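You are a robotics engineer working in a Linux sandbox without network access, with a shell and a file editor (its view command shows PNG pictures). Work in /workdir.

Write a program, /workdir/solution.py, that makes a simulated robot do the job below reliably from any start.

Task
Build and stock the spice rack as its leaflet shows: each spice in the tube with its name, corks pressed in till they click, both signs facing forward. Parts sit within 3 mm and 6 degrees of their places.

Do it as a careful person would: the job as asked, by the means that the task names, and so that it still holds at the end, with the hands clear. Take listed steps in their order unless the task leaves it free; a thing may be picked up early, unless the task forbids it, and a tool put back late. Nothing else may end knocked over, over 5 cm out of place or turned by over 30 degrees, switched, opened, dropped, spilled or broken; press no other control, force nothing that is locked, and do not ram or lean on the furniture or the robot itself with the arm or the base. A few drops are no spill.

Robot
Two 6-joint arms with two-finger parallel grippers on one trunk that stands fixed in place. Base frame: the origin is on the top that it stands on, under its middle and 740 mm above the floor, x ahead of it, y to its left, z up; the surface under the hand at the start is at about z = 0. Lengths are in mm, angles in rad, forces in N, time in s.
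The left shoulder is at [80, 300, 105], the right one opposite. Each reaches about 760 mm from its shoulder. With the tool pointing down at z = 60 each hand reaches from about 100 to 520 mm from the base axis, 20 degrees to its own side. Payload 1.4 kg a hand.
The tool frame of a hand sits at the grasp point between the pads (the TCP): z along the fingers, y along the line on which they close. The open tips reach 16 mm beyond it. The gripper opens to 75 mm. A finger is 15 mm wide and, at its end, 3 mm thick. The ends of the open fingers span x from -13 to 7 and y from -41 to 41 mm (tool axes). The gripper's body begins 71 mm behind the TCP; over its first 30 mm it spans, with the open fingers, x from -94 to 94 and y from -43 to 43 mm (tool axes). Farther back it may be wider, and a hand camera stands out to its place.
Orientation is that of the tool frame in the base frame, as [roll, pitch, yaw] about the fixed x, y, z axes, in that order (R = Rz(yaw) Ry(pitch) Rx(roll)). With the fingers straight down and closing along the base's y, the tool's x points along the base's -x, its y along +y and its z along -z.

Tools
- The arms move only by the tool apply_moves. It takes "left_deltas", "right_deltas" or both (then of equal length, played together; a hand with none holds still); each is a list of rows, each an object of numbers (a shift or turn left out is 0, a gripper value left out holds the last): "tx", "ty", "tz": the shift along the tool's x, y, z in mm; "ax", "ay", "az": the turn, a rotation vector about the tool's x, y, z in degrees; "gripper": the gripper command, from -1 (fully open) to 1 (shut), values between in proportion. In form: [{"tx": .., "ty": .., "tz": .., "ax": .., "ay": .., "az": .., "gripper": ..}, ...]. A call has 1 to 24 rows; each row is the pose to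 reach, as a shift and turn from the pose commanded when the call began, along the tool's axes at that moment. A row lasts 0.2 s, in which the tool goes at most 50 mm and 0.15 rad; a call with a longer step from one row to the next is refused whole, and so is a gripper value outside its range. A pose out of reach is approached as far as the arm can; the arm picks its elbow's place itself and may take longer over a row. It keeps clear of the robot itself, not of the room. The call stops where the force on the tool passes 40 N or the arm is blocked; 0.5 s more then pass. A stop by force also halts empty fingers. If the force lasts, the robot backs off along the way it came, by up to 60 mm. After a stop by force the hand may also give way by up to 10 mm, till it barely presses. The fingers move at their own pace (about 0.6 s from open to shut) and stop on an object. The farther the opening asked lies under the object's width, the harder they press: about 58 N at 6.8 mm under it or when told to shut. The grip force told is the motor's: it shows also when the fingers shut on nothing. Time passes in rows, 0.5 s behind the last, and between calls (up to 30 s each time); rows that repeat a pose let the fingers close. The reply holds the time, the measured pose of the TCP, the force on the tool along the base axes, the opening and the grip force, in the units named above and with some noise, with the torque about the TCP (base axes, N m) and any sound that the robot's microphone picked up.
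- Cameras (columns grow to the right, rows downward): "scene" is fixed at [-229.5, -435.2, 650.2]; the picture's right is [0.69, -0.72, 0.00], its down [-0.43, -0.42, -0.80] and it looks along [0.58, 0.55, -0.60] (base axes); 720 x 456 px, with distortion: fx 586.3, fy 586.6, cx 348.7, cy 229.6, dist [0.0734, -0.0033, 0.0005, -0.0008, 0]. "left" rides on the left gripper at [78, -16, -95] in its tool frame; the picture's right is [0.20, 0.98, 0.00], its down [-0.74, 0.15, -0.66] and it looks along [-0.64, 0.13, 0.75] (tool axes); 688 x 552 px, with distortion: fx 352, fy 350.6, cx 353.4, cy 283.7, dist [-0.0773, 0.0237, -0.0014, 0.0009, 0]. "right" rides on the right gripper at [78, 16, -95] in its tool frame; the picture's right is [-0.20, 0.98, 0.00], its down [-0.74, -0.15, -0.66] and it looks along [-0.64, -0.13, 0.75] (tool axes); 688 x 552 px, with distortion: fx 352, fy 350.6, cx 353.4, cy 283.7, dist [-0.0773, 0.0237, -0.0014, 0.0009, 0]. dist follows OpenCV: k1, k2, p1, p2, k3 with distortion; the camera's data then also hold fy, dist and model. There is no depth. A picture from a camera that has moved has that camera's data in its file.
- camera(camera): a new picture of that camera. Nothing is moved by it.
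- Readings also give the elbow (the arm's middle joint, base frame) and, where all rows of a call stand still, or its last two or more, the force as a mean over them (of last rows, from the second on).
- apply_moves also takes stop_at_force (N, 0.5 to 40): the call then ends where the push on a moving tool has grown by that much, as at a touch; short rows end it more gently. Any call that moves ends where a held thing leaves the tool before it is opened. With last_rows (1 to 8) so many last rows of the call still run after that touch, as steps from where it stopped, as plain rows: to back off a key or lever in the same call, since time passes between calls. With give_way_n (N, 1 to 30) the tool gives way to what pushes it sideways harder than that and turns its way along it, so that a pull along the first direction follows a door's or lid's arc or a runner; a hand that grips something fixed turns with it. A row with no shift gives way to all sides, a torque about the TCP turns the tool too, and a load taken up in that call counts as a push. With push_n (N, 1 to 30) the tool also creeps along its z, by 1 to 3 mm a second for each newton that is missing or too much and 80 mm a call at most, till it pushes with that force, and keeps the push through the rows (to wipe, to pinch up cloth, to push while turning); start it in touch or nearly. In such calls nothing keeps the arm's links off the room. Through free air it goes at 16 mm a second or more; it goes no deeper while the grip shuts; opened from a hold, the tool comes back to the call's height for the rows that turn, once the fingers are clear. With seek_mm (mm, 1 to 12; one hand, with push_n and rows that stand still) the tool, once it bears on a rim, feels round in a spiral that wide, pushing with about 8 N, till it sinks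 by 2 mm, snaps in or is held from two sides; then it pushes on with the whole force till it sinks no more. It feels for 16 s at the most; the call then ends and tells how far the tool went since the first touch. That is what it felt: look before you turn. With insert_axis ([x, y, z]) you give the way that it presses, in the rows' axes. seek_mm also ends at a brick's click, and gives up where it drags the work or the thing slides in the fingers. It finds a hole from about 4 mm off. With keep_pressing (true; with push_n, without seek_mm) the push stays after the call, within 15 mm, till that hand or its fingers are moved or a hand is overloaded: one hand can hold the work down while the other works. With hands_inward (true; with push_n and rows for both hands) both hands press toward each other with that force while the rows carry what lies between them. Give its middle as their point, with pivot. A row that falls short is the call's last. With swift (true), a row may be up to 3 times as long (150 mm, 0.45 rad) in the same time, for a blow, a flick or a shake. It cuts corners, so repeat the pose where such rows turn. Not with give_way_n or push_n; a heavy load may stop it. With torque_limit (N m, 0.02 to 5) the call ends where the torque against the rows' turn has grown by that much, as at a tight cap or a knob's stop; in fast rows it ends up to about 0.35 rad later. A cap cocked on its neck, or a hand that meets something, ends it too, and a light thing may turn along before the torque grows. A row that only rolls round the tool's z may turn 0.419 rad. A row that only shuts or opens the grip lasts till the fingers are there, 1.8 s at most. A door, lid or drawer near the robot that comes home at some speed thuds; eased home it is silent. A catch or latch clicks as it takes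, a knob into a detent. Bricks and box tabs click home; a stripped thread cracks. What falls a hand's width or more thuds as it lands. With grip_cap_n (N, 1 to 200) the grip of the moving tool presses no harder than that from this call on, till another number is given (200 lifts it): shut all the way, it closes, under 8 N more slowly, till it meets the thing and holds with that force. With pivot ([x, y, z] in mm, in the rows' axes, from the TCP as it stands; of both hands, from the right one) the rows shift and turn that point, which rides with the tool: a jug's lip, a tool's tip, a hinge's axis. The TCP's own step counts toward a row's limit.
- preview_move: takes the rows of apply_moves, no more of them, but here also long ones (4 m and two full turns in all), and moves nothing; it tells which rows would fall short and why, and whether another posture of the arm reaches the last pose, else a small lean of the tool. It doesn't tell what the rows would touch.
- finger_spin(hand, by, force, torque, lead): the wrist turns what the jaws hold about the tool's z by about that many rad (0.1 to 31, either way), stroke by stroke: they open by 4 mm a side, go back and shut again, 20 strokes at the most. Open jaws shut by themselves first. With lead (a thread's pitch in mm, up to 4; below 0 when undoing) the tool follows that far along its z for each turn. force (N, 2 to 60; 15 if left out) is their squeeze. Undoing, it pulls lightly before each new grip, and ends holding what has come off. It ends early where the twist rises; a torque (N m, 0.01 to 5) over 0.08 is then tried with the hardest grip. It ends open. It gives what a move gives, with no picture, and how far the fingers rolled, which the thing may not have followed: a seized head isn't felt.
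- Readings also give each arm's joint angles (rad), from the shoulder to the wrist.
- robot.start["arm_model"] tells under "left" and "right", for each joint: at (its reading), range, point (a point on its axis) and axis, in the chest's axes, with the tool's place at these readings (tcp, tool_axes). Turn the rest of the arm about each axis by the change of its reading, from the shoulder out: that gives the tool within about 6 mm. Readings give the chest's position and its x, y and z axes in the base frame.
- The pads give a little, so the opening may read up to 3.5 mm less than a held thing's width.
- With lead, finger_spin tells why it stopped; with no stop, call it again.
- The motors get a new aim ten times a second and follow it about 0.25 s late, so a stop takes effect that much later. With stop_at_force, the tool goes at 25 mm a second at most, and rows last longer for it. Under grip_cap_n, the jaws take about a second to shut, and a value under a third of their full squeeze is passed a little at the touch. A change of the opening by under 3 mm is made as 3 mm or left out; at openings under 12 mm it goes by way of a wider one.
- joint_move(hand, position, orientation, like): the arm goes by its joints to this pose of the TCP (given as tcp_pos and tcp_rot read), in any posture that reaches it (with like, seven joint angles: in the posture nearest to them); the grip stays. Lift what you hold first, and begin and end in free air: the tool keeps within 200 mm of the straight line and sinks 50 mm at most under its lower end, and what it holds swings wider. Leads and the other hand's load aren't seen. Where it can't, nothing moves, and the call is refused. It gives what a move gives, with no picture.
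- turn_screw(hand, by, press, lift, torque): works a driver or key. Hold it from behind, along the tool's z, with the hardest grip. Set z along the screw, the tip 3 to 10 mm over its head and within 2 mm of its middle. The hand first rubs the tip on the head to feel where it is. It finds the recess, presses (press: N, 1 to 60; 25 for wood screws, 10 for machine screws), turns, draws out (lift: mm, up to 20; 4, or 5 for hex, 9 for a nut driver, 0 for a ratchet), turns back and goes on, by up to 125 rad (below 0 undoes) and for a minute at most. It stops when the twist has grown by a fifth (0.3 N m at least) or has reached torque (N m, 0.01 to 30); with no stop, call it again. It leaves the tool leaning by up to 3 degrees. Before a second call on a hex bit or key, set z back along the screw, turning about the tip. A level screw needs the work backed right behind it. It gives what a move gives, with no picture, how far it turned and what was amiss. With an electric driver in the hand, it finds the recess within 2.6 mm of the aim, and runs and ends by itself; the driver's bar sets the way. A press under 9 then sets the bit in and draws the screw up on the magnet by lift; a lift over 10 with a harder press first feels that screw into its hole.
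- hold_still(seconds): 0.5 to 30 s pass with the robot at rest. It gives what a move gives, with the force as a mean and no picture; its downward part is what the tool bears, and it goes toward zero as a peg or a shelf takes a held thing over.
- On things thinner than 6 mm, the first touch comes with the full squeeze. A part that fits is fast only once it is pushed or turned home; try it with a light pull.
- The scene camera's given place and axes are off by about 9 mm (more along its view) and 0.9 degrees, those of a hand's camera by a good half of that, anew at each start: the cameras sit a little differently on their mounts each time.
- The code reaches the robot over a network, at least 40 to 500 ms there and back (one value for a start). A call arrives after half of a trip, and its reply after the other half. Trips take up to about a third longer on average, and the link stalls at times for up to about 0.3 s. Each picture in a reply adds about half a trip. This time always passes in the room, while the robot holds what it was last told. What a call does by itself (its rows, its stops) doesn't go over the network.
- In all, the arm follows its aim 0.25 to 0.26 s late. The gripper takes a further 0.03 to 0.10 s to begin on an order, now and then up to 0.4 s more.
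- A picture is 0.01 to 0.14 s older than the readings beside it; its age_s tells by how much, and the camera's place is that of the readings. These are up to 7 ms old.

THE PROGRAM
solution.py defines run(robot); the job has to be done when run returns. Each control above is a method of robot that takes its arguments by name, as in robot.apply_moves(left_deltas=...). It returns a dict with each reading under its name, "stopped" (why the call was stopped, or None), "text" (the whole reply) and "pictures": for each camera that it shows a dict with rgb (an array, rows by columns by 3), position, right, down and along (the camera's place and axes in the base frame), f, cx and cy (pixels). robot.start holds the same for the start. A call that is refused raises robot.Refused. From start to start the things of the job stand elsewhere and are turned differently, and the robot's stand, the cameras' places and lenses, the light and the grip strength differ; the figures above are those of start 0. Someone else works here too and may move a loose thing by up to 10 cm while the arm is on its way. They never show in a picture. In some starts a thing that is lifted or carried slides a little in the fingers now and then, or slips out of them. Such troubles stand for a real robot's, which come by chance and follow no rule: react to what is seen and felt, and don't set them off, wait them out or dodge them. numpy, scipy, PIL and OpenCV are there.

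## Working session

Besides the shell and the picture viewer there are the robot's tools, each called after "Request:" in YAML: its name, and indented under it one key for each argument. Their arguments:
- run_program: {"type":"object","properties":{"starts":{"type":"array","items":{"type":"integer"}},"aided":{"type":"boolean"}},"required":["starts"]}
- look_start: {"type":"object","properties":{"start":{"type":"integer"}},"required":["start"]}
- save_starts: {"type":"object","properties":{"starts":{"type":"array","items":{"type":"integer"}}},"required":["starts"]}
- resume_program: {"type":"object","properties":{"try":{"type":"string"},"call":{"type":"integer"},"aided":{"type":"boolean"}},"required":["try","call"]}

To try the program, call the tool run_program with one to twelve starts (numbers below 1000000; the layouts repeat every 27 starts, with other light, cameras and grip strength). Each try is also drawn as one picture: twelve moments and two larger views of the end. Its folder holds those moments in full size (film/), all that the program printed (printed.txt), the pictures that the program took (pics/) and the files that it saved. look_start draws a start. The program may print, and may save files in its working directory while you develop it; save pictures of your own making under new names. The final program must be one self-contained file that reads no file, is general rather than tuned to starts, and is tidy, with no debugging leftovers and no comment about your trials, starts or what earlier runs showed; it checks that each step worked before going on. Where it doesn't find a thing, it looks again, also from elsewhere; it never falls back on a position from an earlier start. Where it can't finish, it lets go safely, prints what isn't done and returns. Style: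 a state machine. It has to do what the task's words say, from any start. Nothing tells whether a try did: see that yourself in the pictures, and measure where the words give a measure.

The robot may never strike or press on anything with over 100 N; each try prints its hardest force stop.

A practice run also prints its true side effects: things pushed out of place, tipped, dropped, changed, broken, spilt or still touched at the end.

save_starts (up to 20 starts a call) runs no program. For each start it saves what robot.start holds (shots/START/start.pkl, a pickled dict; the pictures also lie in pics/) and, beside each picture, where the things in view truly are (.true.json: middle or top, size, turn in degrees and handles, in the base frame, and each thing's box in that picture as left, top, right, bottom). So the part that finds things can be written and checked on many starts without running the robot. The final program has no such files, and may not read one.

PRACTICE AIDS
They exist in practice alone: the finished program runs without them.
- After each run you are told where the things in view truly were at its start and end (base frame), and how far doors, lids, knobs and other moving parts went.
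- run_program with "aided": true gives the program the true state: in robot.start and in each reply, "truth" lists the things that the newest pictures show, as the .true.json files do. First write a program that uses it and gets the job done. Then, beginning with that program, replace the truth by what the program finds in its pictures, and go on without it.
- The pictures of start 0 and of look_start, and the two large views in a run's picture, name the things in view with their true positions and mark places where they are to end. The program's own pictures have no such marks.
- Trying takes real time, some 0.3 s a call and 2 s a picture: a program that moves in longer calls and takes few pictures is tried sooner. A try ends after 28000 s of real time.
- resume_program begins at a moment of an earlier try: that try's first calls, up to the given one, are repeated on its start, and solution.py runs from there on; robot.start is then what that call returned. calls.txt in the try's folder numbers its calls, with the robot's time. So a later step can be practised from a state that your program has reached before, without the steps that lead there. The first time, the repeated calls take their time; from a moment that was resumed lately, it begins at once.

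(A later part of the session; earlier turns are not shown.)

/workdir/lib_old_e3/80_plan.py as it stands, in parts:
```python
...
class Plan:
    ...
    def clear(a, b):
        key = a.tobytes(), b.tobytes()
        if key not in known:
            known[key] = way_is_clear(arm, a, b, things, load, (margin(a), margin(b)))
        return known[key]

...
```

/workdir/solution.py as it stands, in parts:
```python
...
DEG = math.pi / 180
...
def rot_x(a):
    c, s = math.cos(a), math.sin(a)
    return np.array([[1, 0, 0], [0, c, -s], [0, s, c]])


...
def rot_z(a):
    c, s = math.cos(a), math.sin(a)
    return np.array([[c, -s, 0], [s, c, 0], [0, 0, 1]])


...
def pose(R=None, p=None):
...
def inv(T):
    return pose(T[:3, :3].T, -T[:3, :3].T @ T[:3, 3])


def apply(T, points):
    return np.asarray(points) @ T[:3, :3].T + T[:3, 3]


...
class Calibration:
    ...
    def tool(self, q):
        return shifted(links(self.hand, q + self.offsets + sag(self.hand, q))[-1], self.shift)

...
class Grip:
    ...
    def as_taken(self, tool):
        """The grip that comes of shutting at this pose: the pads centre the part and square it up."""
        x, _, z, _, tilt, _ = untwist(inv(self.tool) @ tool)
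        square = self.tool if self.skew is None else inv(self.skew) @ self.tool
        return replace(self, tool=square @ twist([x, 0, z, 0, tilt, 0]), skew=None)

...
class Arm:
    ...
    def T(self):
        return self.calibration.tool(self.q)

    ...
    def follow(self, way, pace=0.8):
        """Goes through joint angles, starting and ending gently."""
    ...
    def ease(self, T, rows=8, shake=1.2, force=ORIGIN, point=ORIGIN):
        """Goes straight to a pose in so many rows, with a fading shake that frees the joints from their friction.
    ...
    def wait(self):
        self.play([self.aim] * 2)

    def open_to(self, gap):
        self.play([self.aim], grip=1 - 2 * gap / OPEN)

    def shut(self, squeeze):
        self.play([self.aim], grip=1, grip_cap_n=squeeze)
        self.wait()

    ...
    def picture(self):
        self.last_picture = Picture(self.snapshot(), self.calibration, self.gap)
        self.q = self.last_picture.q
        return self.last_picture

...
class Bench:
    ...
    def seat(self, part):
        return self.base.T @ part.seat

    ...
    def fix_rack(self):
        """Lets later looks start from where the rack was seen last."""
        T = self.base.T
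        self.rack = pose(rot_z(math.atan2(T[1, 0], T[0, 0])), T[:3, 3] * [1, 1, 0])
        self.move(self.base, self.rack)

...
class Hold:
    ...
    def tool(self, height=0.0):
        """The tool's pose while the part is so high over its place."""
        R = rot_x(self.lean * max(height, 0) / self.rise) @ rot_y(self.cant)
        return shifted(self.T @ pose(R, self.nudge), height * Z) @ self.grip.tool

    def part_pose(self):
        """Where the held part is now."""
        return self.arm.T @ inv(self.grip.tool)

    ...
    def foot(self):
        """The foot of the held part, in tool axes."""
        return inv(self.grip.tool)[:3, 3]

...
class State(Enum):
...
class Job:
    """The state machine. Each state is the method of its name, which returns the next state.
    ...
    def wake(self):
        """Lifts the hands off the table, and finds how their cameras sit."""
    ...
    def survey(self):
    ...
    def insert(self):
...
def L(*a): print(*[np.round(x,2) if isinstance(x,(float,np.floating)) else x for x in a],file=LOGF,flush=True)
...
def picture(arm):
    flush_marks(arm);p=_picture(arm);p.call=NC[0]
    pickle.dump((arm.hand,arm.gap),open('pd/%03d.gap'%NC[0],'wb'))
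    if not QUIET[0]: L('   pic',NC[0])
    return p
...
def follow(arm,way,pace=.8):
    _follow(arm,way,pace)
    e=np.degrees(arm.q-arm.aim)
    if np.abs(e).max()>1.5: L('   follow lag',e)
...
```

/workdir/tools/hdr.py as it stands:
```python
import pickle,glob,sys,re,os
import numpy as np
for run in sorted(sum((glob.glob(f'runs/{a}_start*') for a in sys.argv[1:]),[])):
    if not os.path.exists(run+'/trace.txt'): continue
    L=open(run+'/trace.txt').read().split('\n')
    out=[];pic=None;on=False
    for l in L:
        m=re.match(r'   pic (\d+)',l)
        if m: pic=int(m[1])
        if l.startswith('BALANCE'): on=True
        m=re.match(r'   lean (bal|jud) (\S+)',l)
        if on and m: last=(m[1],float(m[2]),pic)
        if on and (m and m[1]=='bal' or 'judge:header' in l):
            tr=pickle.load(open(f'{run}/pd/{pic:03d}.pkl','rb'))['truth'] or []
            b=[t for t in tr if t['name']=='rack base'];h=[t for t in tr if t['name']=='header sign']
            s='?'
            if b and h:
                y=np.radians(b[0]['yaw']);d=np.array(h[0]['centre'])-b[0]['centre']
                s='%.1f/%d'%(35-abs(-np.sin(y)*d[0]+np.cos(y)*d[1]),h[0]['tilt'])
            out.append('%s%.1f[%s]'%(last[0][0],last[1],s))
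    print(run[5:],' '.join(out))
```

```bash
cd /workdir; for r in runs/024_start{57,61,65,69,72,73,74,77,80} runs/026_start{104,81,82,83,86,87,89,91,93} runs/028_*; do echo "$(basename $r) $(grep 'plan header' $r/trace.txt | tail -1 | cut -c21-50) n=$(grep -c 'lean bal' $r/trace.txt) $(grep 'REACH.*upright' $r/trace.txt | head -0) $(grep -B1 -m1 'lean bal' $r/trace.txt | grep -v lean | head -1 | cut -c1-60) $(grep -m1 balanced $r/trace.txt)"; done; grep -E "balanced|lean bal|BALANCE" runs/028_start112/trace.txt | paste - - | cut -c1-120
```

```text
024_start57 l40(4.4,1.5)|l0(2.3,5.6) cpu10 n=1      locate_holder sup 0.73 n 156 [ 1.4 -1.5 -0.8  0.1  0.1      balanced [ 0.2  1.1 -4.6  0.6 -0.3 -0.2]
024_start61 r50(0.8,1.1) cpu111 n=12      locate_holder sup 0.70 n  36 [-1.5 -0.  -0.1  0.   0.  -    balanced [-1.4  1.2  2.2  0.2  0.2 -0. ]
024_start65 r69(1.5,7.4) cpu88 n=3      locate_holder sup 0.56 n  78 [ 0.7  1.1  3.7  0.1  0.1 -    balanced [ 0.2 -0.6  1.7  0.2 -0.3 -0. ]
024_start69 l59(0.5,1.0) cpu84 n=1      locate_holder sup 0.68 n  71 [-2.1 -1.2 -0.3 -0.1 -0.1 -    balanced [ 0.   0.  -0.9  0.4 -0.5 -0. ]
024_start72 l50(6.0,4.8) cpu110 n=12      locate_holder sup 0.58 n 145 [ 2.3 -0.8  1.1  0.2 -0.1      balanced [-0.8 -1.6  1.2 -0.1 -0.5  0. ]
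024_start73 r60(2.4,0.8) cpu115 n=9      locate_holder sup 0.77 n  49 [ 0.2  1.2  0.9  0.1  0.  -    balanced [-1.4 -0.6  1.7  0.1 -0.   0.1]
024_start74 l30(1.8,4.0) cpu106 n=1      locate_holder sup 0.72 n 131 [-2.1 -0.1  0.5 -0.1  0.2      balanced [-0.3  0.4  4.   0.2 -0.4  0.2]
024_start77 l0(3.7,3.5) cpu91 n=2      locate_holder sup 0.53 n  81 [ 0.4  0.3  0.1 -0.  -0.  -    balanced [-1.7 -0.2  0.8  0.  -0.1  0.1]
024_start80 r50(4.3,0.9) cpu96 n=4      locate_holder sup 0.77 n  56 [-0.5  0.9  0.4  0.1  0.  -    balanced [-0.2  4.5  3.   0.3 -0.2  0.1]
026_start104 l0(3.6,3.5) cpu113 n=1      locate_holder sup 0.76 n 102 [ 0.6  0.1  0.6  0.   0.3 -    balanced [-0.9 -0.6 -0.6  0.2 -0.2  0. ]
026_start81 r60(3.8,1.0) cpu103 n=2      locate_holder sup 0.82 n  46 [-1.1  0.2  0.6  0.1 -0.       balanced [-1.2  1.1  1.6  0.1 -0.4 -0.1]
026_start82 l39(0.9,1.9) cpu111 n=1      locate_holder sup 0.82 n  58 [-3.3 -0.7 -0.2 -0.  -0.1 -    balanced [-0.8 -0.2  0.1  0.2 -0.4  0. ]
026_start83 l39(1.7,2.0) cpu135 n=2      locate_holder sup 0.58 n  59 [ 0.  -1.1 -0.8 -0.  -0.       balanced [-3.4  2.5  0.1  0.1 -0.2 -0.1]
026_start86 l10(2.8,5.4) cpu226 n=1      locate_holder sup 0.76 n  63 [-1.2 -0.4 -1.2  0.   0.1 -    balanced [-0.5 -0.1  1.7  0.  -0.2 -0. ]
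026_start87 l9(3.0,1.9)|l29(1.5,2.5) cpu13 n=1      locate_holder sup 0.68 n  95 [ 0.5 -0.2 -0.6 -0.   0.1      balanced [-1.9 -3.4 -6.7  0.1 -0.  -0.7]
026_start89 r50(2.0,0.9) cpu115 n=1      locate_holder sup 0.71 n  53 [-0.9  1.2  1.2  0.  -0.1 -    balanced [ 0.1  3.1  0.1  0.2 -0.4 -0.1]
026_start91 r59(1.6,0.8) cpu115 n=1      locate_holder sup 0.57 n  61 [ 1.4  2.   1.7  0.   0.1 -    balanced [-1.5  1.9  2.5  0.5 -0.1 -0.2]
026_start93 r49(1.7,1.5) cpu109 n=1      locate_holder sup 0.72 n  35 [ 0.2 -1.9 -0.3  0.  -0.  -    balanced [ 1.3 -0.4  1.4  0.2 -0.6 -0.1]
028_start100 r49(1.9,1.0) cpu133 n=1      locate_holder sup 0.64 n 361 [ 1.   0.2  0.7  0.1  0.1 -    balanced [-0.9 -0.8  1.6 -0.1 -0.2 -0.2]
028_start102 l60(0.4,1.7) cpu120 n=1      locate_holder sup 0.61 n 315 [-0.2 -1.7 -0.7 -0.2  0.4      balanced [-0.7 -2.6  1.7 -0.2 -0.4 -0.1]
028_start103 r60(1.9,0.9) cpu120 n=1      locate_holder sup 0.64 n 358 [ 0.3 -1.5  1.2  0.3  0.3 -    balanced [-0.3  1.2  1.5  0.5 -0.4 -0. ]
028_start105 l59(2.1,1.0) cpu107 n=1      locate_holder sup 0.59 n 325 [-0.7 -1.1 -0.1  0.   0.1 -    balanced [-0.2  0.5  0.8  0.1 -0.5 -0. ]
028_start106 r60(2.5,0.9) cpu105 n=1      locate_holder sup 0.65 n 342 [-0.8  0.9  1.  -0.1 -0.1 -    balanced [ 2.4  0.5  1.8  0.2 -0.5 -0.2]
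028_start112 r60(1.1,1.0) cpu126 n=11      locate_holder sup 0.69 n 335 [-2.4  0.8  0.9  0.5  0.1 -    balanced [-0.1  5.5  2.8  0.5 -0.5  0.2]
028_start117 r59(1.5,1.1) cpu136 n=8      locate_holder sup 0.55 n 230 [-0.2  3.4  4.5  0.1  0.3 -    balanced [ 1.7  2.   1.5  0.  -0.5 -0.2]
028_start124 l0(3.0,3.5) cpu118 n=2      locate_holder sup 0.70 n 114 [-0.4  0.2  0.4  0.   0.5 -    balanced [-1.9  3.1 -0.4  0.4  0.1 -0.1]
028_start84 l40(4.4,1.5)|l0(2.2,5.5) cpu15 n=4      locate_holder sup 0.65 n 154 [ 0.1 -0.6 -0.5  0.   0.1      balanced [-0.1  1.6 -5.   0.3 -0.2 -0.2]
028_start94 l49(1.0,1.4) cpu109 n=1      locate_holder sup 0.66 n 351 [-1.5 -1.6  0.7 -0.3  0.3 -    balanced [-0.9 -0.7  5.7 -0.1 -0.3 -0.1]
028_start95 l10(0.0,4.3) cpu110 n=2      locate_holder sup 0.65 n 128 [-0.7 -0.6 -1.4  0.1  0.2 -    balanced [ 0.6  1.   4.2  0.3 -0.7  0. ]
028_start98 r50(1.4,1.4) cpu460 n=17      locate_holder sup 0.73 n 345 [ 2.9 -0.4  0.5  0.2  0.2 -    balanced [-1.  -0.5  1.1 -0.1 -0.  -0.2]
BALANCE #524 t1836 r1490 header sign	   balanced [-0.1  5.5  2.8  0.5 -0.5  0.2]
   lean bal 2.5	   balanced [-0.4  3.9  0.5  0.3 -0.2 -0. ]
   lean bal -3.8	   balanced [-1.1  4.   0.4  0.2 -0.3  0. ]
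   lean bal 2.9	   balanced [-1.   2.9  2.   0.  -0.1 -0.2]
   lean bal 2.9	   balanced [-0.9  3.1  1.3 -0.1  0.1 -0.1]
   lean bal -4.2	   balanced [-0.3  4.4  1.9  0.1 -0.5 -0. ]
   lean bal 3.2	   balanced [-0.4  3.1  1.2  0.2 -0.3 -0.3]
   lean bal 3.0	   balanced [-1.   4.   2.7  0.2  0.1  0. ]
   lean bal -4.2	BALANCE #629 t2163 r1773 header sign
   balanced [-0.5 -0.1  2.5  0.4 -0.3 -0.1]	   lean bal 2.1
   balanced [ 0.1  0.7  3.8  0.1 -0.2 -0.1]	   lean bal -4.2
   balanced [-0.   0.3  1.3  0.2 -0.5 -0. ]	   lean bal -0.2
```

```bash
cd /workdir; cat src/hb.py | head -70; cat lib/80_plan.py
```

```text
def true_off(job,cam=None):
    job.arm.picture()
    tr=ST.get('truth') or []
    for t in tr: TRUTH[t['name']]=t
    h=[t for t in tr if t['name']=='header sign'];b=TRUTH.get('rack base')
    if not h or b is None: return np.full(3,np.nan)
    R=rot_z(math.atan2(job.bench.rack[1,0],job.bench.rack[0,0]))
    return (np.array(h[0]['centre'])-b['centre'])@R-[0,35,84]
def HOOK(job):
    job.wake();job.survey()
    b=job.bench;header=b.parts[-1];b.base.fitted=True
    b.parts.insert(1,b.parts.pop())
    state=State.CHOOSE
    for k in range(6):
        n0=NC[0]
        while state is not State.CHECK:
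            if NC[0]>620: raise SystemExit
            try: state=getattr(job,state.name.lower())()
            except Trouble as e: state=State.RECOVER
        o=true_off(job);L('TRIAL',o,'pecks',job.pecks,'calls',NC[0]-n0)
        b.fix_rack();header.fitted=False;header.T=b.seat(header);job.tries.clear();state=State.CHOOSE
    raise SystemExit

# ---------------------------------------------------------------------------------------------
# Planning
# ---------------------------------------------------------------------------------------------

ROOMY = 25.0
LINK_RADIUS = 38.0
HOVER = 7.0
CRUISE = 150.0
RELEASE_PLAY = 6.0
LOOSE_GAP = 14.0
AWKWARD = 9.0
PARKING_SWING = 50.0
JOINT_LEVER = np.array([450, 400, 400, 300, 300, 150])


@functools.cache
def fixtures():
    """The feet of the arms and the post between them."""
    feet = [Thing("arm foot", Shape([cylinder(90, 0, 150), box(72, 200, 0, 20)]), pose(None, shoulder(hand) * [1, 1, 0]))
            for hand in SIDE]
    return (*feet, Thing("post", Shape([cylinder(124, 0, 55), cylinder(80, 0, 400)]), pose(None, -12 * X)))


def parking(hand):
    return inverse(hand, polar_pose(hand, PARKING_SWING * SIDE[hand], 220, 260, 35))


@functools.cache
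def other_arm(hand):
    """The room that the other arm takes up while it is parked."""
    frame = pose(rot_z(-PARKING_SWING * SIDE[hand] * DEG), shoulder(hand) * [1, -1, 0])
    return Thing("parked arm", Shape([box(530, 140, 150, 560, 65)]), frame)


def clearance(points, things, limit=ROOMY):
    """How near the points come to the things, up to a limit."""
    low, high = points.min(0), points.max(0)
    for thing in things:
        middle = thing.middle()
        if math.dist(middle, np.minimum(np.maximum(middle, low), high)) < thing.shape.radius + limit:
            limit = min(limit, thing.shape.distance((points - thing.T[:3, 3]) @ thing.T[:3, :3]).min())
    return limit


class Posture:
    """Where an arm's hand, its links and its load are at given joint angles."""

    def __init__(self, arm, q, gap, load=None):
        self.q = q
        self.T = arm.calibration.tool(q)
        self.hand = apply(self.T, hand_cloud(arm.hand, round(gap)))
        self.points = self.hand if load is None else np.vstack([self.hand, apply(self.T, load)])
        self.lowest = self.points[:, 2].min()
        self.berth = berth(arm.hand, q, gap, load)
        self.neighbour = other_arm(arm.hand)
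        frames = links(arm.hand, q + arm.calibration.offsets)
        start, elbow, wrist = (frame[:3, 3] + arm.calibration.shift for frame in frames[1:4])
        motor = apply(frames[4], [[0, 0, 0], [-30, 0, 0], [-58, 0, 0]]) + arm.calibration.shift
        self.bones = np.vstack([np.linspace(start, elbow, 9)[4:], np.linspace(elbow, wrist, 9), motor])

    def clearance(self, things):
        """How near they come to the things and to the table, which the fingertips may nearly touch."""
        things = (*things, self.neighbour)
        tips = self.lowest + 8 * (self.lowest > -3)
        table = min(tips, self.hand[2 * len(FINGER_PIECES[0]):, 2].min(), self.bones[:, 2].min() - LINK_RADIUS)
        return min(clearance(self.points, things), clearance(self.bones, things, ROOMY + LINK_RADIUS) - LINK_RADIUS, table)

    def near_body(self):
        body = (*fixtures(), self.neighbour)
        return clearance(self.points, body, 40) < 40 or clearance(self.bones, body, 70) < 70


def elbow_room(q):
    """How far the joints are from their ends, and the elbow from being stretched."""
    return min(joint_room(q), q[2] - 0.45)


def count_near(q, others):
    return sum(np.abs(q - other).max() < 5 * DEG for other in others)


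def stroke_cost(arm, A, B, gap, things):
    """How awkward it is for the hand to go straight from one pose to another; without bound if it can't."""
    ends = []
    for P in (A, B):
        q = inverse(arm.hand, P)
        q = None if q is None or elbow_room(q) < -4 * DEG else arm.calibration.angles(P)
        if q is None or elbow_room(q) < 1.5 * DEG or count_near(q, arm.barred):
            return math.inf
        ends.append(q)
    clear, near = ROOMY, math.inf
    for q in np.linspace(*ends, 2 + int(norm(B[:3, 3] - A[:3, 3]) / 25)):
        posture = Posture(arm, q, gap)
        clear, near = min(clear, posture.clearance(things)), min(near, posture.berth)
        if clear < 1.5 or near < -4:
            return math.inf
    return (3 * math.exp(-min(map(elbow_room, ends)) / (3 * DEG)) + 2 * max(0.0, 1.0 - ends[0][2])
            + 0.3 * np.abs(ends[0][4:]).sum() + 8 * math.exp(-clear / 5) + 12 * math.exp(-near / 9)
            + 5 * sum(count_near(q, arm.shunned) for q in ends))


@dataclass
class Hold:
    """An arm with a grip on a part at a pose.

    The part comes and goes by rise, leaning by lean at the top; the empty hand comes and goes by way of back.
    nudge and cant put the part a little off the pose, in its own frame, while it is feeling for its seat.
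    """
    arm: Arm
    grip: Grip
    T: np.ndarray
    rise: float
    lean: float = 0.0
    back: np.ndarray = None
    cost: float = math.inf
    nudge: tuple = (0.0, 0.0, 0.0)
    cant: float = 0.0

    def tool(self, height=0.0):
        """The tool's pose while the part is so high over its place."""
        R = rot_x(self.lean * max(height, 0) / self.rise) @ rot_y(self.cant)
        return shifted(self.T @ pose(R, self.nudge), height * Z) @ self.grip.tool

    def part_pose(self):
        """Where the held part is now."""
        return self.arm.T @ inv(self.grip.tool)

    def height(self):
        """How high the held part is over its place."""
        return self.part_pose()[2, 3] - self.T[2, 3]

    def foot(self):
        """The foot of the held part, in tool axes."""
        return inv(self.grip.tool)[:3, 3]

    def outside(self):
        return shifted(self.tool(), self.back)

    def best_cant(self, most):
        """The greatest cant up to so much, either way, that the arm has room for."""
        def merit(cant):
            ends = [self.arm.calibration.angles(replace(self, cant=cant).tool(height)) for height in (5, self.rise)]
            return -math.inf if any(q is None for q in ends) else abs(cant) + min(*map(elbow_room, ends), 3 * DEG)

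        return max(most * np.array([1, -1, 0.6, -0.6, 0.3, -0.3]), key=merit)

    def allowed(self, other_parked):
        """Whether the robot agrees to those of its poses that lie near its own body."""
        poses = (self.tool(), self.tool(self.rise), self.outside())
        postures = [Posture(self.arm, self.arm.angles(T), self.grip.opening) for T in poses]
        return all(self.arm.can_reach(p.q, other_parked) for p in postures if p.berth < 50 or p.near_body())

    def rate(self, opening, things):
        """Chooses the empty hand's way and sets the cost."""
        tool = self.tool()
        lift = stroke_cost(self.arm, tool, self.tool(self.rise), self.grip.width, things) + abs(self.lean) / (4 * DEG)
        for n, way in enumerate(self.grip.exits):
            back = tool[:3, :3] @ way
            if self.cost > lift + 0.5 * n and back[2] > -5:
                cost = max(lift, stroke_cost(self.arm, tool, shifted(tool, back), opening, things)) + 0.2 * n
                if cost < self.cost:
                    self.cost, self.back = cost, back


class Site:
    """A pose at which a part is taken or, given a rise, left. It knows the best hold for each arm and grip."""

    def __init__(self, part, T, things, rise=None):
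        self.T, self.things = T, things
        self.placing = rise is not None
        self.rise = rise if self.placing else self.way_out(part.shape)
        self.poses, self.leans = part.kind.alike(T), part.kind.leans
        self.holds = {}

    def way_out(self, shape):
        """How far a part has to be lifted to be free of what is around it."""
        heights = range(20, 130, 6)
        return next((h for h in heights if clearance(apply(self.T, shape.cloud) + h * Z, self.things) > 6), heights[0])

    def usable(self, pairs):
        return pairs

    def hold(self, arm, grip):
        if (arm, grip) not in self.holds:
            holds = [Hold(arm, grip, T, self.rise, lean) for T in self.poses for lean in self.leans]
            for hold in holds:
                hold.rate(grip.width + 2 * RELEASE_PLAY if self.placing else grip.opening, self.things)
            self.holds[arm, grip] = min(holds, key=lambda hold: hold.cost)
        return self.holds[arm, grip]


class InHand:
    """Stands in for the site of a part that is held already."""

    def __init__(self, hold):
        self.held = replace(hold, cost=0.0)

    def usable(self, pairs):
        """The present arm and grip, if they belong with these."""
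        arm, grip = self.held.arm, self.held.grip
        belongs = any(other is arm and alike.tool[:3, 1] @ grip.tool[:3, 1] > 0.5 for other, alike in pairs)
        return [(arm, grip)] if belongs else []

    def hold(self, *_):
        return self.held


@dataclass
class Leg:
    """One trip of a part in one grip."""
    pick: Hold
    place: Hold
    cost: float


def best_leg(start, end, pairs):
    """The best of the arms and grips to go from one site to another, or None."""
    best = None
    for arm, grip in sorted(start.usable(pairs), key=lambda pair: pair[1].cost):
        bound = best.cost if best else math.inf
        cost = grip.cost
        for site in (start, end):
            if cost < bound:
                cost += site.hold(arm, grip).cost
        if cost < bound:
            best = Leg(start.hold(arm, grip), end.hold(arm, grip), cost)
    return best


def stations(part, things, away_from=()):
    """Free sites on the table where a part can be put down; first those with room, and away from some points."""
    rng = np.random.default_rng(0)
    rests = part.kind.rests or (STANDING,)
    found = []
    for x, y in grid(range(140, 420, 28), range(-380, 620, 28)):
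        T = pose(rot_z(rng.uniform(0, 2 * math.pi)), (x, y, 0)) @ rests[rng.integers(len(rests))]
        luck = rng.uniform(0, 25)
        if 170 < min(math.dist((x, y), shoulder(hand)[:2]) for hand in SIDE) < 420:
            room = clearance(apply(T, part.shape.cloud), things, 60)
            apart = min([250] + [math.dist((x, y), point[:2]) for point in away_from])
            if room > 14:
                found.append((room + luck + 0.4 * apart, T))
    return [Site(part, T, things, 20) for _, T in sorted(found, key=lambda f: -f[0])[:90]]


def grip_families(arms, kind):
    """Sets of arms and grips that can follow one another. A part that can't stand alone stays between the fingers."""
    if kind.rests:
        return [list(itertools.product(arms, kind.grips))]
    return [[(arm, grip) for grip in kind.grips if side * grip.tool[1, 1] > 0] for arm in arms for side in (-1, 1)]


def regrip_way(old, new, things):
    """Joint angles that take loosened fingers from one hold on a standing sign to another; or None."""
    way = []
    for share in np.linspace(0, 1, 13)[1:]:
        tool = between(old.grip.tool, new.grip.tool, share)
        while palm_clearance(old.grip.shape, tool) < 8:
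            tool = tool @ pose(None, -2 * Z)
        T = old.T @ tool
        if old.grip.shape.distance(apply(tool, 8 * Z)) > 0 or stroke_cost(old.arm, T, T, LOOSE_GAP, things) == math.inf:
            return None
        way.append(old.arm.angles(T))
    return way


def trip_cost(legs):
    return sum(leg.cost for leg in legs) + sum(2 if stands_upright(leg.pick.T) else 5 for leg in legs[1:])


def plan_trip(arms, part, start, end, things):
    """The legs that take a part from one site to another, by way of the table if need be; or None."""
    direct = best_leg(start, end, list(itertools.product(arms, part.kind.grips)))
    if direct and direct.cost < AWKWARD:
        return [direct]

    def joined(*legs):
        fine = all(legs) and (part.kind.rests or all(regrip_way(a.place, b.pick, things) for a, b in zip(legs, legs[1:])))
        return [list(legs)] if fine else []

    trips = joined(direct)
    spots = stations(part, things)
    for pairs in grip_families(arms, part.kind):
        firsts, lasts = ([pair for pair in site.usable(pairs) if site.hold(*pair).cost < math.inf] for site in (start, end))
        reached, leading = [], []
        for n, station in enumerate(spots if firsts and lasts else ()):
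            first, last = best_leg(start, station, firsts), best_leg(station, end, lasts)
            reached += [(first, station)] if first else []
            leading += [(last, station)] if last else []
            trips += joined(first, last)
            if trips and n >= max(10, 8 * min(map(trip_cost, trips)) - 70):
                break
        for (first, one), (last, other) in itertools.product(reached[:6], leading[:6]) if not trips else ():
            trips += joined(first, best_leg(one, other, pairs), last)
    return min(trips, key=trip_cost, default=None)


def plan_aside(arms, part, start, things, away_from):
    """The one leg that puts a part down somewhere on the table, as a list; or None."""
    pairs = [pair for pair in start.usable(list(itertools.product(arms, part.kind.grips))) if start.hold(*pair).cost < math.inf]
    legs = (best_leg(start, station, pairs) for station in stations(part, things, away_from))
    legs = list(itertools.islice(filter(None, legs), 4))
    return [min(legs, key=lambda leg: leg.cost + 3 * (not stands_upright(leg.place.T)))] if legs else None


def raised(arm, q):
    """Joint angles at which the hand is higher than at q, nearer to its arm and leaning more."""
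    T = arm.calibration.tool(q)
    out = rot_z(q[0]) @ X
    for step in grid([25, 60, 110, 170], [-60, 0, 22, 45, 100], [0, 14, 35]):
        yield arm.calibration.angles(drawn_back(T, out, *step))
    for back in (15, 35, 60, 100):
        yield arm.calibration.angles(T @ pose(None, -back * Z))


def scattered(arm, q):
    """Joint angles at which the hand is anywhere near where it is at q, but no lower."""
    T, rng = arm.calibration.tool(q), np.random.default_rng(len(arm.shunned))
    for reach in np.linspace(8, 120, 60):
        shift, turning = reach * rng.uniform((-1, -1, 0), 1), reach / 300 * rng.uniform(-1, 1, 3)
        yield arm.calibration.angles(pose(turn(turning) @ T[:3, :3], T[:3, 3] + shift))


def overhead(arm, a, b):
    """Joint angles high over the table on the way from a to b."""
    for share, out, height, tilt in grid([0, 0.5, 1], [220, 300], [220, 300], [30, 55]):
        q = (a + share * (b - a)) / DEG
        yield arm.calibration.angles(polar_pose(arm.hand, q[0], out, height, tilt, q[5]))


def route(arm, goal, things, load=None):
    """Joint angles to go through, ending at the goal; or None. The way is as high and as roomy as can be had."""
    ends = [Posture(arm, q, arm.gap, load) for q in (arm.q, goal)]
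    tight = [end.clearance(things) for end in ends]

    def free(q, room, floor, slope):
        """Near its ends, the way may be as tight as they are."""
        posture = Posture(arm, q, arm.gap, load)
        near = 30
        for end, end_room in zip(ends, tight):
            away = posture.T[:3, 3] - end.T[:3, 3]
            room = min(room, end_room - 2 + 0.15 * norm(away))
            floor = min(floor, end.lowest - 4 + slope * norm(away[:2]))
            near = min(near, end.berth - 2 + 0.15 * norm(away))
        return posture.lowest >= floor and posture.berth >= near and posture.clearance(things) >= room

    def length(a, b):
        return np.abs(b - a) @ JOINT_LEVER

    def open_between(a, b, *needs):
        n = math.ceil(length(a, b) / 25)
        return all(free(a + (b - a) * k / n, *needs) for k in sorted(range(1, n), key=lambda k: k % 4))

    vias = [*raised(arm, arm.q), *raised(arm, goal), *overhead(arm, arm.q, goal)]
    for needs in ((20, CRUISE, 1.5), (9, CRUISE, 1.5), (20, 115, 0.4), (20, 0, 0), (9, 0, 0), (4, 0, 0)):
        if needs[0] < 9:
            vias += [*scattered(arm, arm.q), *scattered(arm, goal)]
        nodes = [arm.q, goal] + [q for q in vias if q is not None and elbow_room(q) > 2 * DEG and free(q, *needs)]
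        queue, done = [(0.0, 0.0, [0])], set()
        for _ in range(500):
            while queue and queue[0][2][-1] in done:
                heapq.heappop(queue)
            if not queue:
                break
            _, cost, way = heapq.heappop(queue)
            here = nodes[way[-1]]
            if len(way) > 1 and not open_between(nodes[way[-2]], here, *needs):
                continue
            if way[-1] == 1:
                return [nodes[n] for n in way[1:]]
            done.add(way[-1])
            for n, there in enumerate(nodes):
                so_far = cost + length(here, there) + 60
                heapq.heappush(queue, (so_far + 1.3 * length(there, goal) + 60 * (n != 1), so_far, way + [n]))
    return None


@functools.cache
def lookouts(hand):
    """Joint angles from which an arm can look down on the table."""
    tried = np.random.default_rng(0).uniform((-105, 150, 170, 0, -110, -35), (105, 540, 330, 70, 110, 35), (2000, 6))
    found = (inverse(hand, polar_pose(hand, *numbers)) for numbers in tried)
    return [q for q in found if q is not None and elbow_room(q) > 5 * DEG]


def view_worth(picture, points, things=()):
    """How well a picture shows each point, from 0 to 1."""
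    near = np.clip(1.8 - norm(points - picture.T[:3, 3]) / 330, 0, 1)
    central = np.clip(3 - 2.7 * np.abs(picture.project(points) / picture.centre - 1).max(-1), 0.3, 1)
    return in_sight(picture, points, things) * near * central


def choose_lookouts(arms, points, weights, things, count, load=None):
    """Arms and joint angles from which the weighted points are best seen, in a handy order."""
    options = [(arm, q) for arm in arms for q in lookouts(arm.hand)]
    worth = np.array([view_worth(arm.view(q), points) for arm, q in options])
    checked, chosen = set(), []
    while len(chosen) < count and (gain := worth @ weights).max() > 0:
        n = gain.argmax()
        arm, q = options[n]
        if n in checked:
            chosen.append((arm, q))
            weights = weights * (1 - 0.5 * worth[n])
            worth[n] = 0
        else:
            checked.add(n)
            posture = Posture(arm, q, arm.gap, load)
            free = posture.lowest > CRUISE and posture.berth > 50 and posture.clearance(things) >= ROOMY
            worth[n] = view_worth(arm.view(q), points, things) if free else 0
    return sorted(chosen, key=lambda option: (option[0].hand, option[1][0]))
```

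```bash
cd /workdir
cat > src/hb2.py <<'E'

def true_off(job):
    p=job.arm.picture()
    tr=ST.get('truth') or []
    for t in tr: TRUTH[t['name']]=t
    h=[t for t in tr if t['name']=='header sign'];b=TRUTH.get('rack base')
    if not h or b is None: return np.nan,9
    R=rot_z(math.atan2(job.bench.rack[1,0],job.bench.rack[0,0]))
    return -((np.array(h[0]['centre'])-b['centre'])@R-[0,35,84])[1],h[0]['tilt']
def say(o): return '%+.0f/%d'%o
def experiment(self):
    arm,hold=self.arm,self.hold
    hold.nudge=apply(inv(hold.T),hold.part_pose()[:3,3])*[1,0,1]
    standing=hold.T@pose(None,hold.nudge)
    force=standing[:3,:3]@[0,-0.3,-3]
    h=apply(hold.grip.tool,9*Z)[2]
    L('EXP height',h,'tilt',math.degrees(math.acos(-hold.tool()[2,2])))
    def gripped(lean,foot):
        lean=lean+(foot+0.5)/h/DEG
        for angle,offset,share in((-3,(0,-2,1),0),(-3,(0,-2,0),1),(lean,(0,foot,0),1)):
            arm.ease(standing@pose(rot_x(angle*DEG),offset)@hold.grip.tool,10,0.6,share*force,hold.foot())
        arm.follow([arm.q]);arm.open_to(15);arm.wait()
        o=true_off(self)
        arm.shut(200);hold.grip=hold.grip.as_taken(inv(standing)@arm.T)
        return o
    for foot in(-0.5,-3):
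        L('EXP A',foot,*[say(gripped(l,foot)) for l in(-0.5,-0.2,0.1,0.4,0.7,1.0,1.3)])
    arm.ease(standing@hold.grip.tool,10,0.6)
    arm.open_to(22);arm.wait()
    play=(arm.gap-3)/2
    def to(forward,rows=12,shake=0.3):
        arm.ease(standing@pose(None,(0,-forward,0))@hold.grip.tool,rows,shake)
        return -apply(inv(standing),(arm.T@inv(hold.grip.tool))[:3,:3]@(0,0,h)+(arm.T@inv(hold.grip.tool))[:3,3])[1]
    for side in(1,-1):
        out=[];fell=False
        for d in(-1.5,-0.7,0.1,0.9,1.7,2.5,3.3):
            if not fell: to(-side*(play+h*3.2*DEG))
            to(side*(play-4),6)
            got=side*to(side*(play+d),16)-play
            to(0,8)
            o=true_off(self);fell=side*o[0]<-1.5
            out.append('%.1f:'%got+say(o))
        L('EXP C',side,*out)
    return State.RELEASE
Job.balance=experiment
def HOOK(job):
    job.wake();job.survey()
    b=job.bench;header=b.parts[-1];b.base.fitted=True
    b.parts.insert(1,b.parts.pop())
    state=State.CHOOSE
    for k in range(2):
        while state is not State.CHECK:
            if NC[0]>620: raise SystemExit
            try: state=getattr(job,state.name.lower())()
            except Trouble as e: state=State.RECOVER
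        b.fix_rack();header.fitted=False;header.T=b.seat(header);job.tries.clear();state=State.CHOOSE
    raise SystemExit
E
cat lib/20_hand.py | sed -n 1,40p; tools/build.sh dev src/hb2.py; python -c "import ast;ast.parse(open('solution.py').read())"
```

```text
# ---------------------------------------------------------------------------------------------
# The shape of a hand, in tool axes
# ---------------------------------------------------------------------------------------------

OPEN = 75.0


def prism(near, far, step=9.0):
    """Points all over a piece that runs between two rectangles, each given as (z, x0, x1, y0, y1)."""
    near, far = np.array(near, float), np.array(far, float)
    rings = []
    for z, x0, x1, y0, y1 in np.linspace(near, far, math.ceil(abs(far[0] - near[0]) / step) + 1):
        p = grid(*(np.linspace(a, b, math.ceil((b - a) / step) + 1) for a, b in ((x0, x1), (y0, y1))), [z])
        rings.append(p[np.isin(p[:, 0], (x0, x1)) | np.isin(p[:, 1], (y0, y1)) | (z == near[0])])
    return np.vstack(rings)


FINGER_PIECES = (prism((16, -8, 5.5, 0, 3), (-12, -31, 5.5, 0, 7.7), 7),
                 prism((-12, -31, 5.5, 0, 7.7), (-38, -55, 5.5, 0, 18.6), 13),
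                 prism((-38, -55, 5.5, 0, 18.6), (-72, -94, 5.5, 0, 30), 18))
PALM_PIECES = (prism((-68, -94, 6, -48, 48), (-104, -94, 6, -48, 48), 18),
               prism((-104, -75, -13, -31, 31), (-170, -75, -13, -31, 31), 22))
CAMERA_PIECES = (prism((-78, 62, 100, -38, 8), (-125, 62, 112, -38, 8), 18),
                 prism((-105, 0, 62, -25, 5), (-130, 0, 62, -25, 5), 22))
PALM_SECTION = grid(np.linspace(-94, 100, 40), [0], [-67])
FINGER_LINES = {"tip": ((5.06, 3.0, 14.8), (5.27, 6.9, -7.9)), "flank": ((5.32, 9.0, -15.3), (5.39, 22.5, -47.7)),
                "back": ((-13.2, -0.2, 7.5), (-50.5, 2.3, -33.4)), "end": ((3.9, 0.9, 16.0), (4.3, 2.1, 16.0))}


def finger_points(points, gap, side):
    return (np.asarray(points) + [0, gap / 2, 0]) * [1, side, 1]


def fingers(gap):
    return [finger_points(piece, gap, side) for piece in FINGER_PIECES for side in (-1, 1)]


@functools.cache
def hand_cloud(hand, gap):
```

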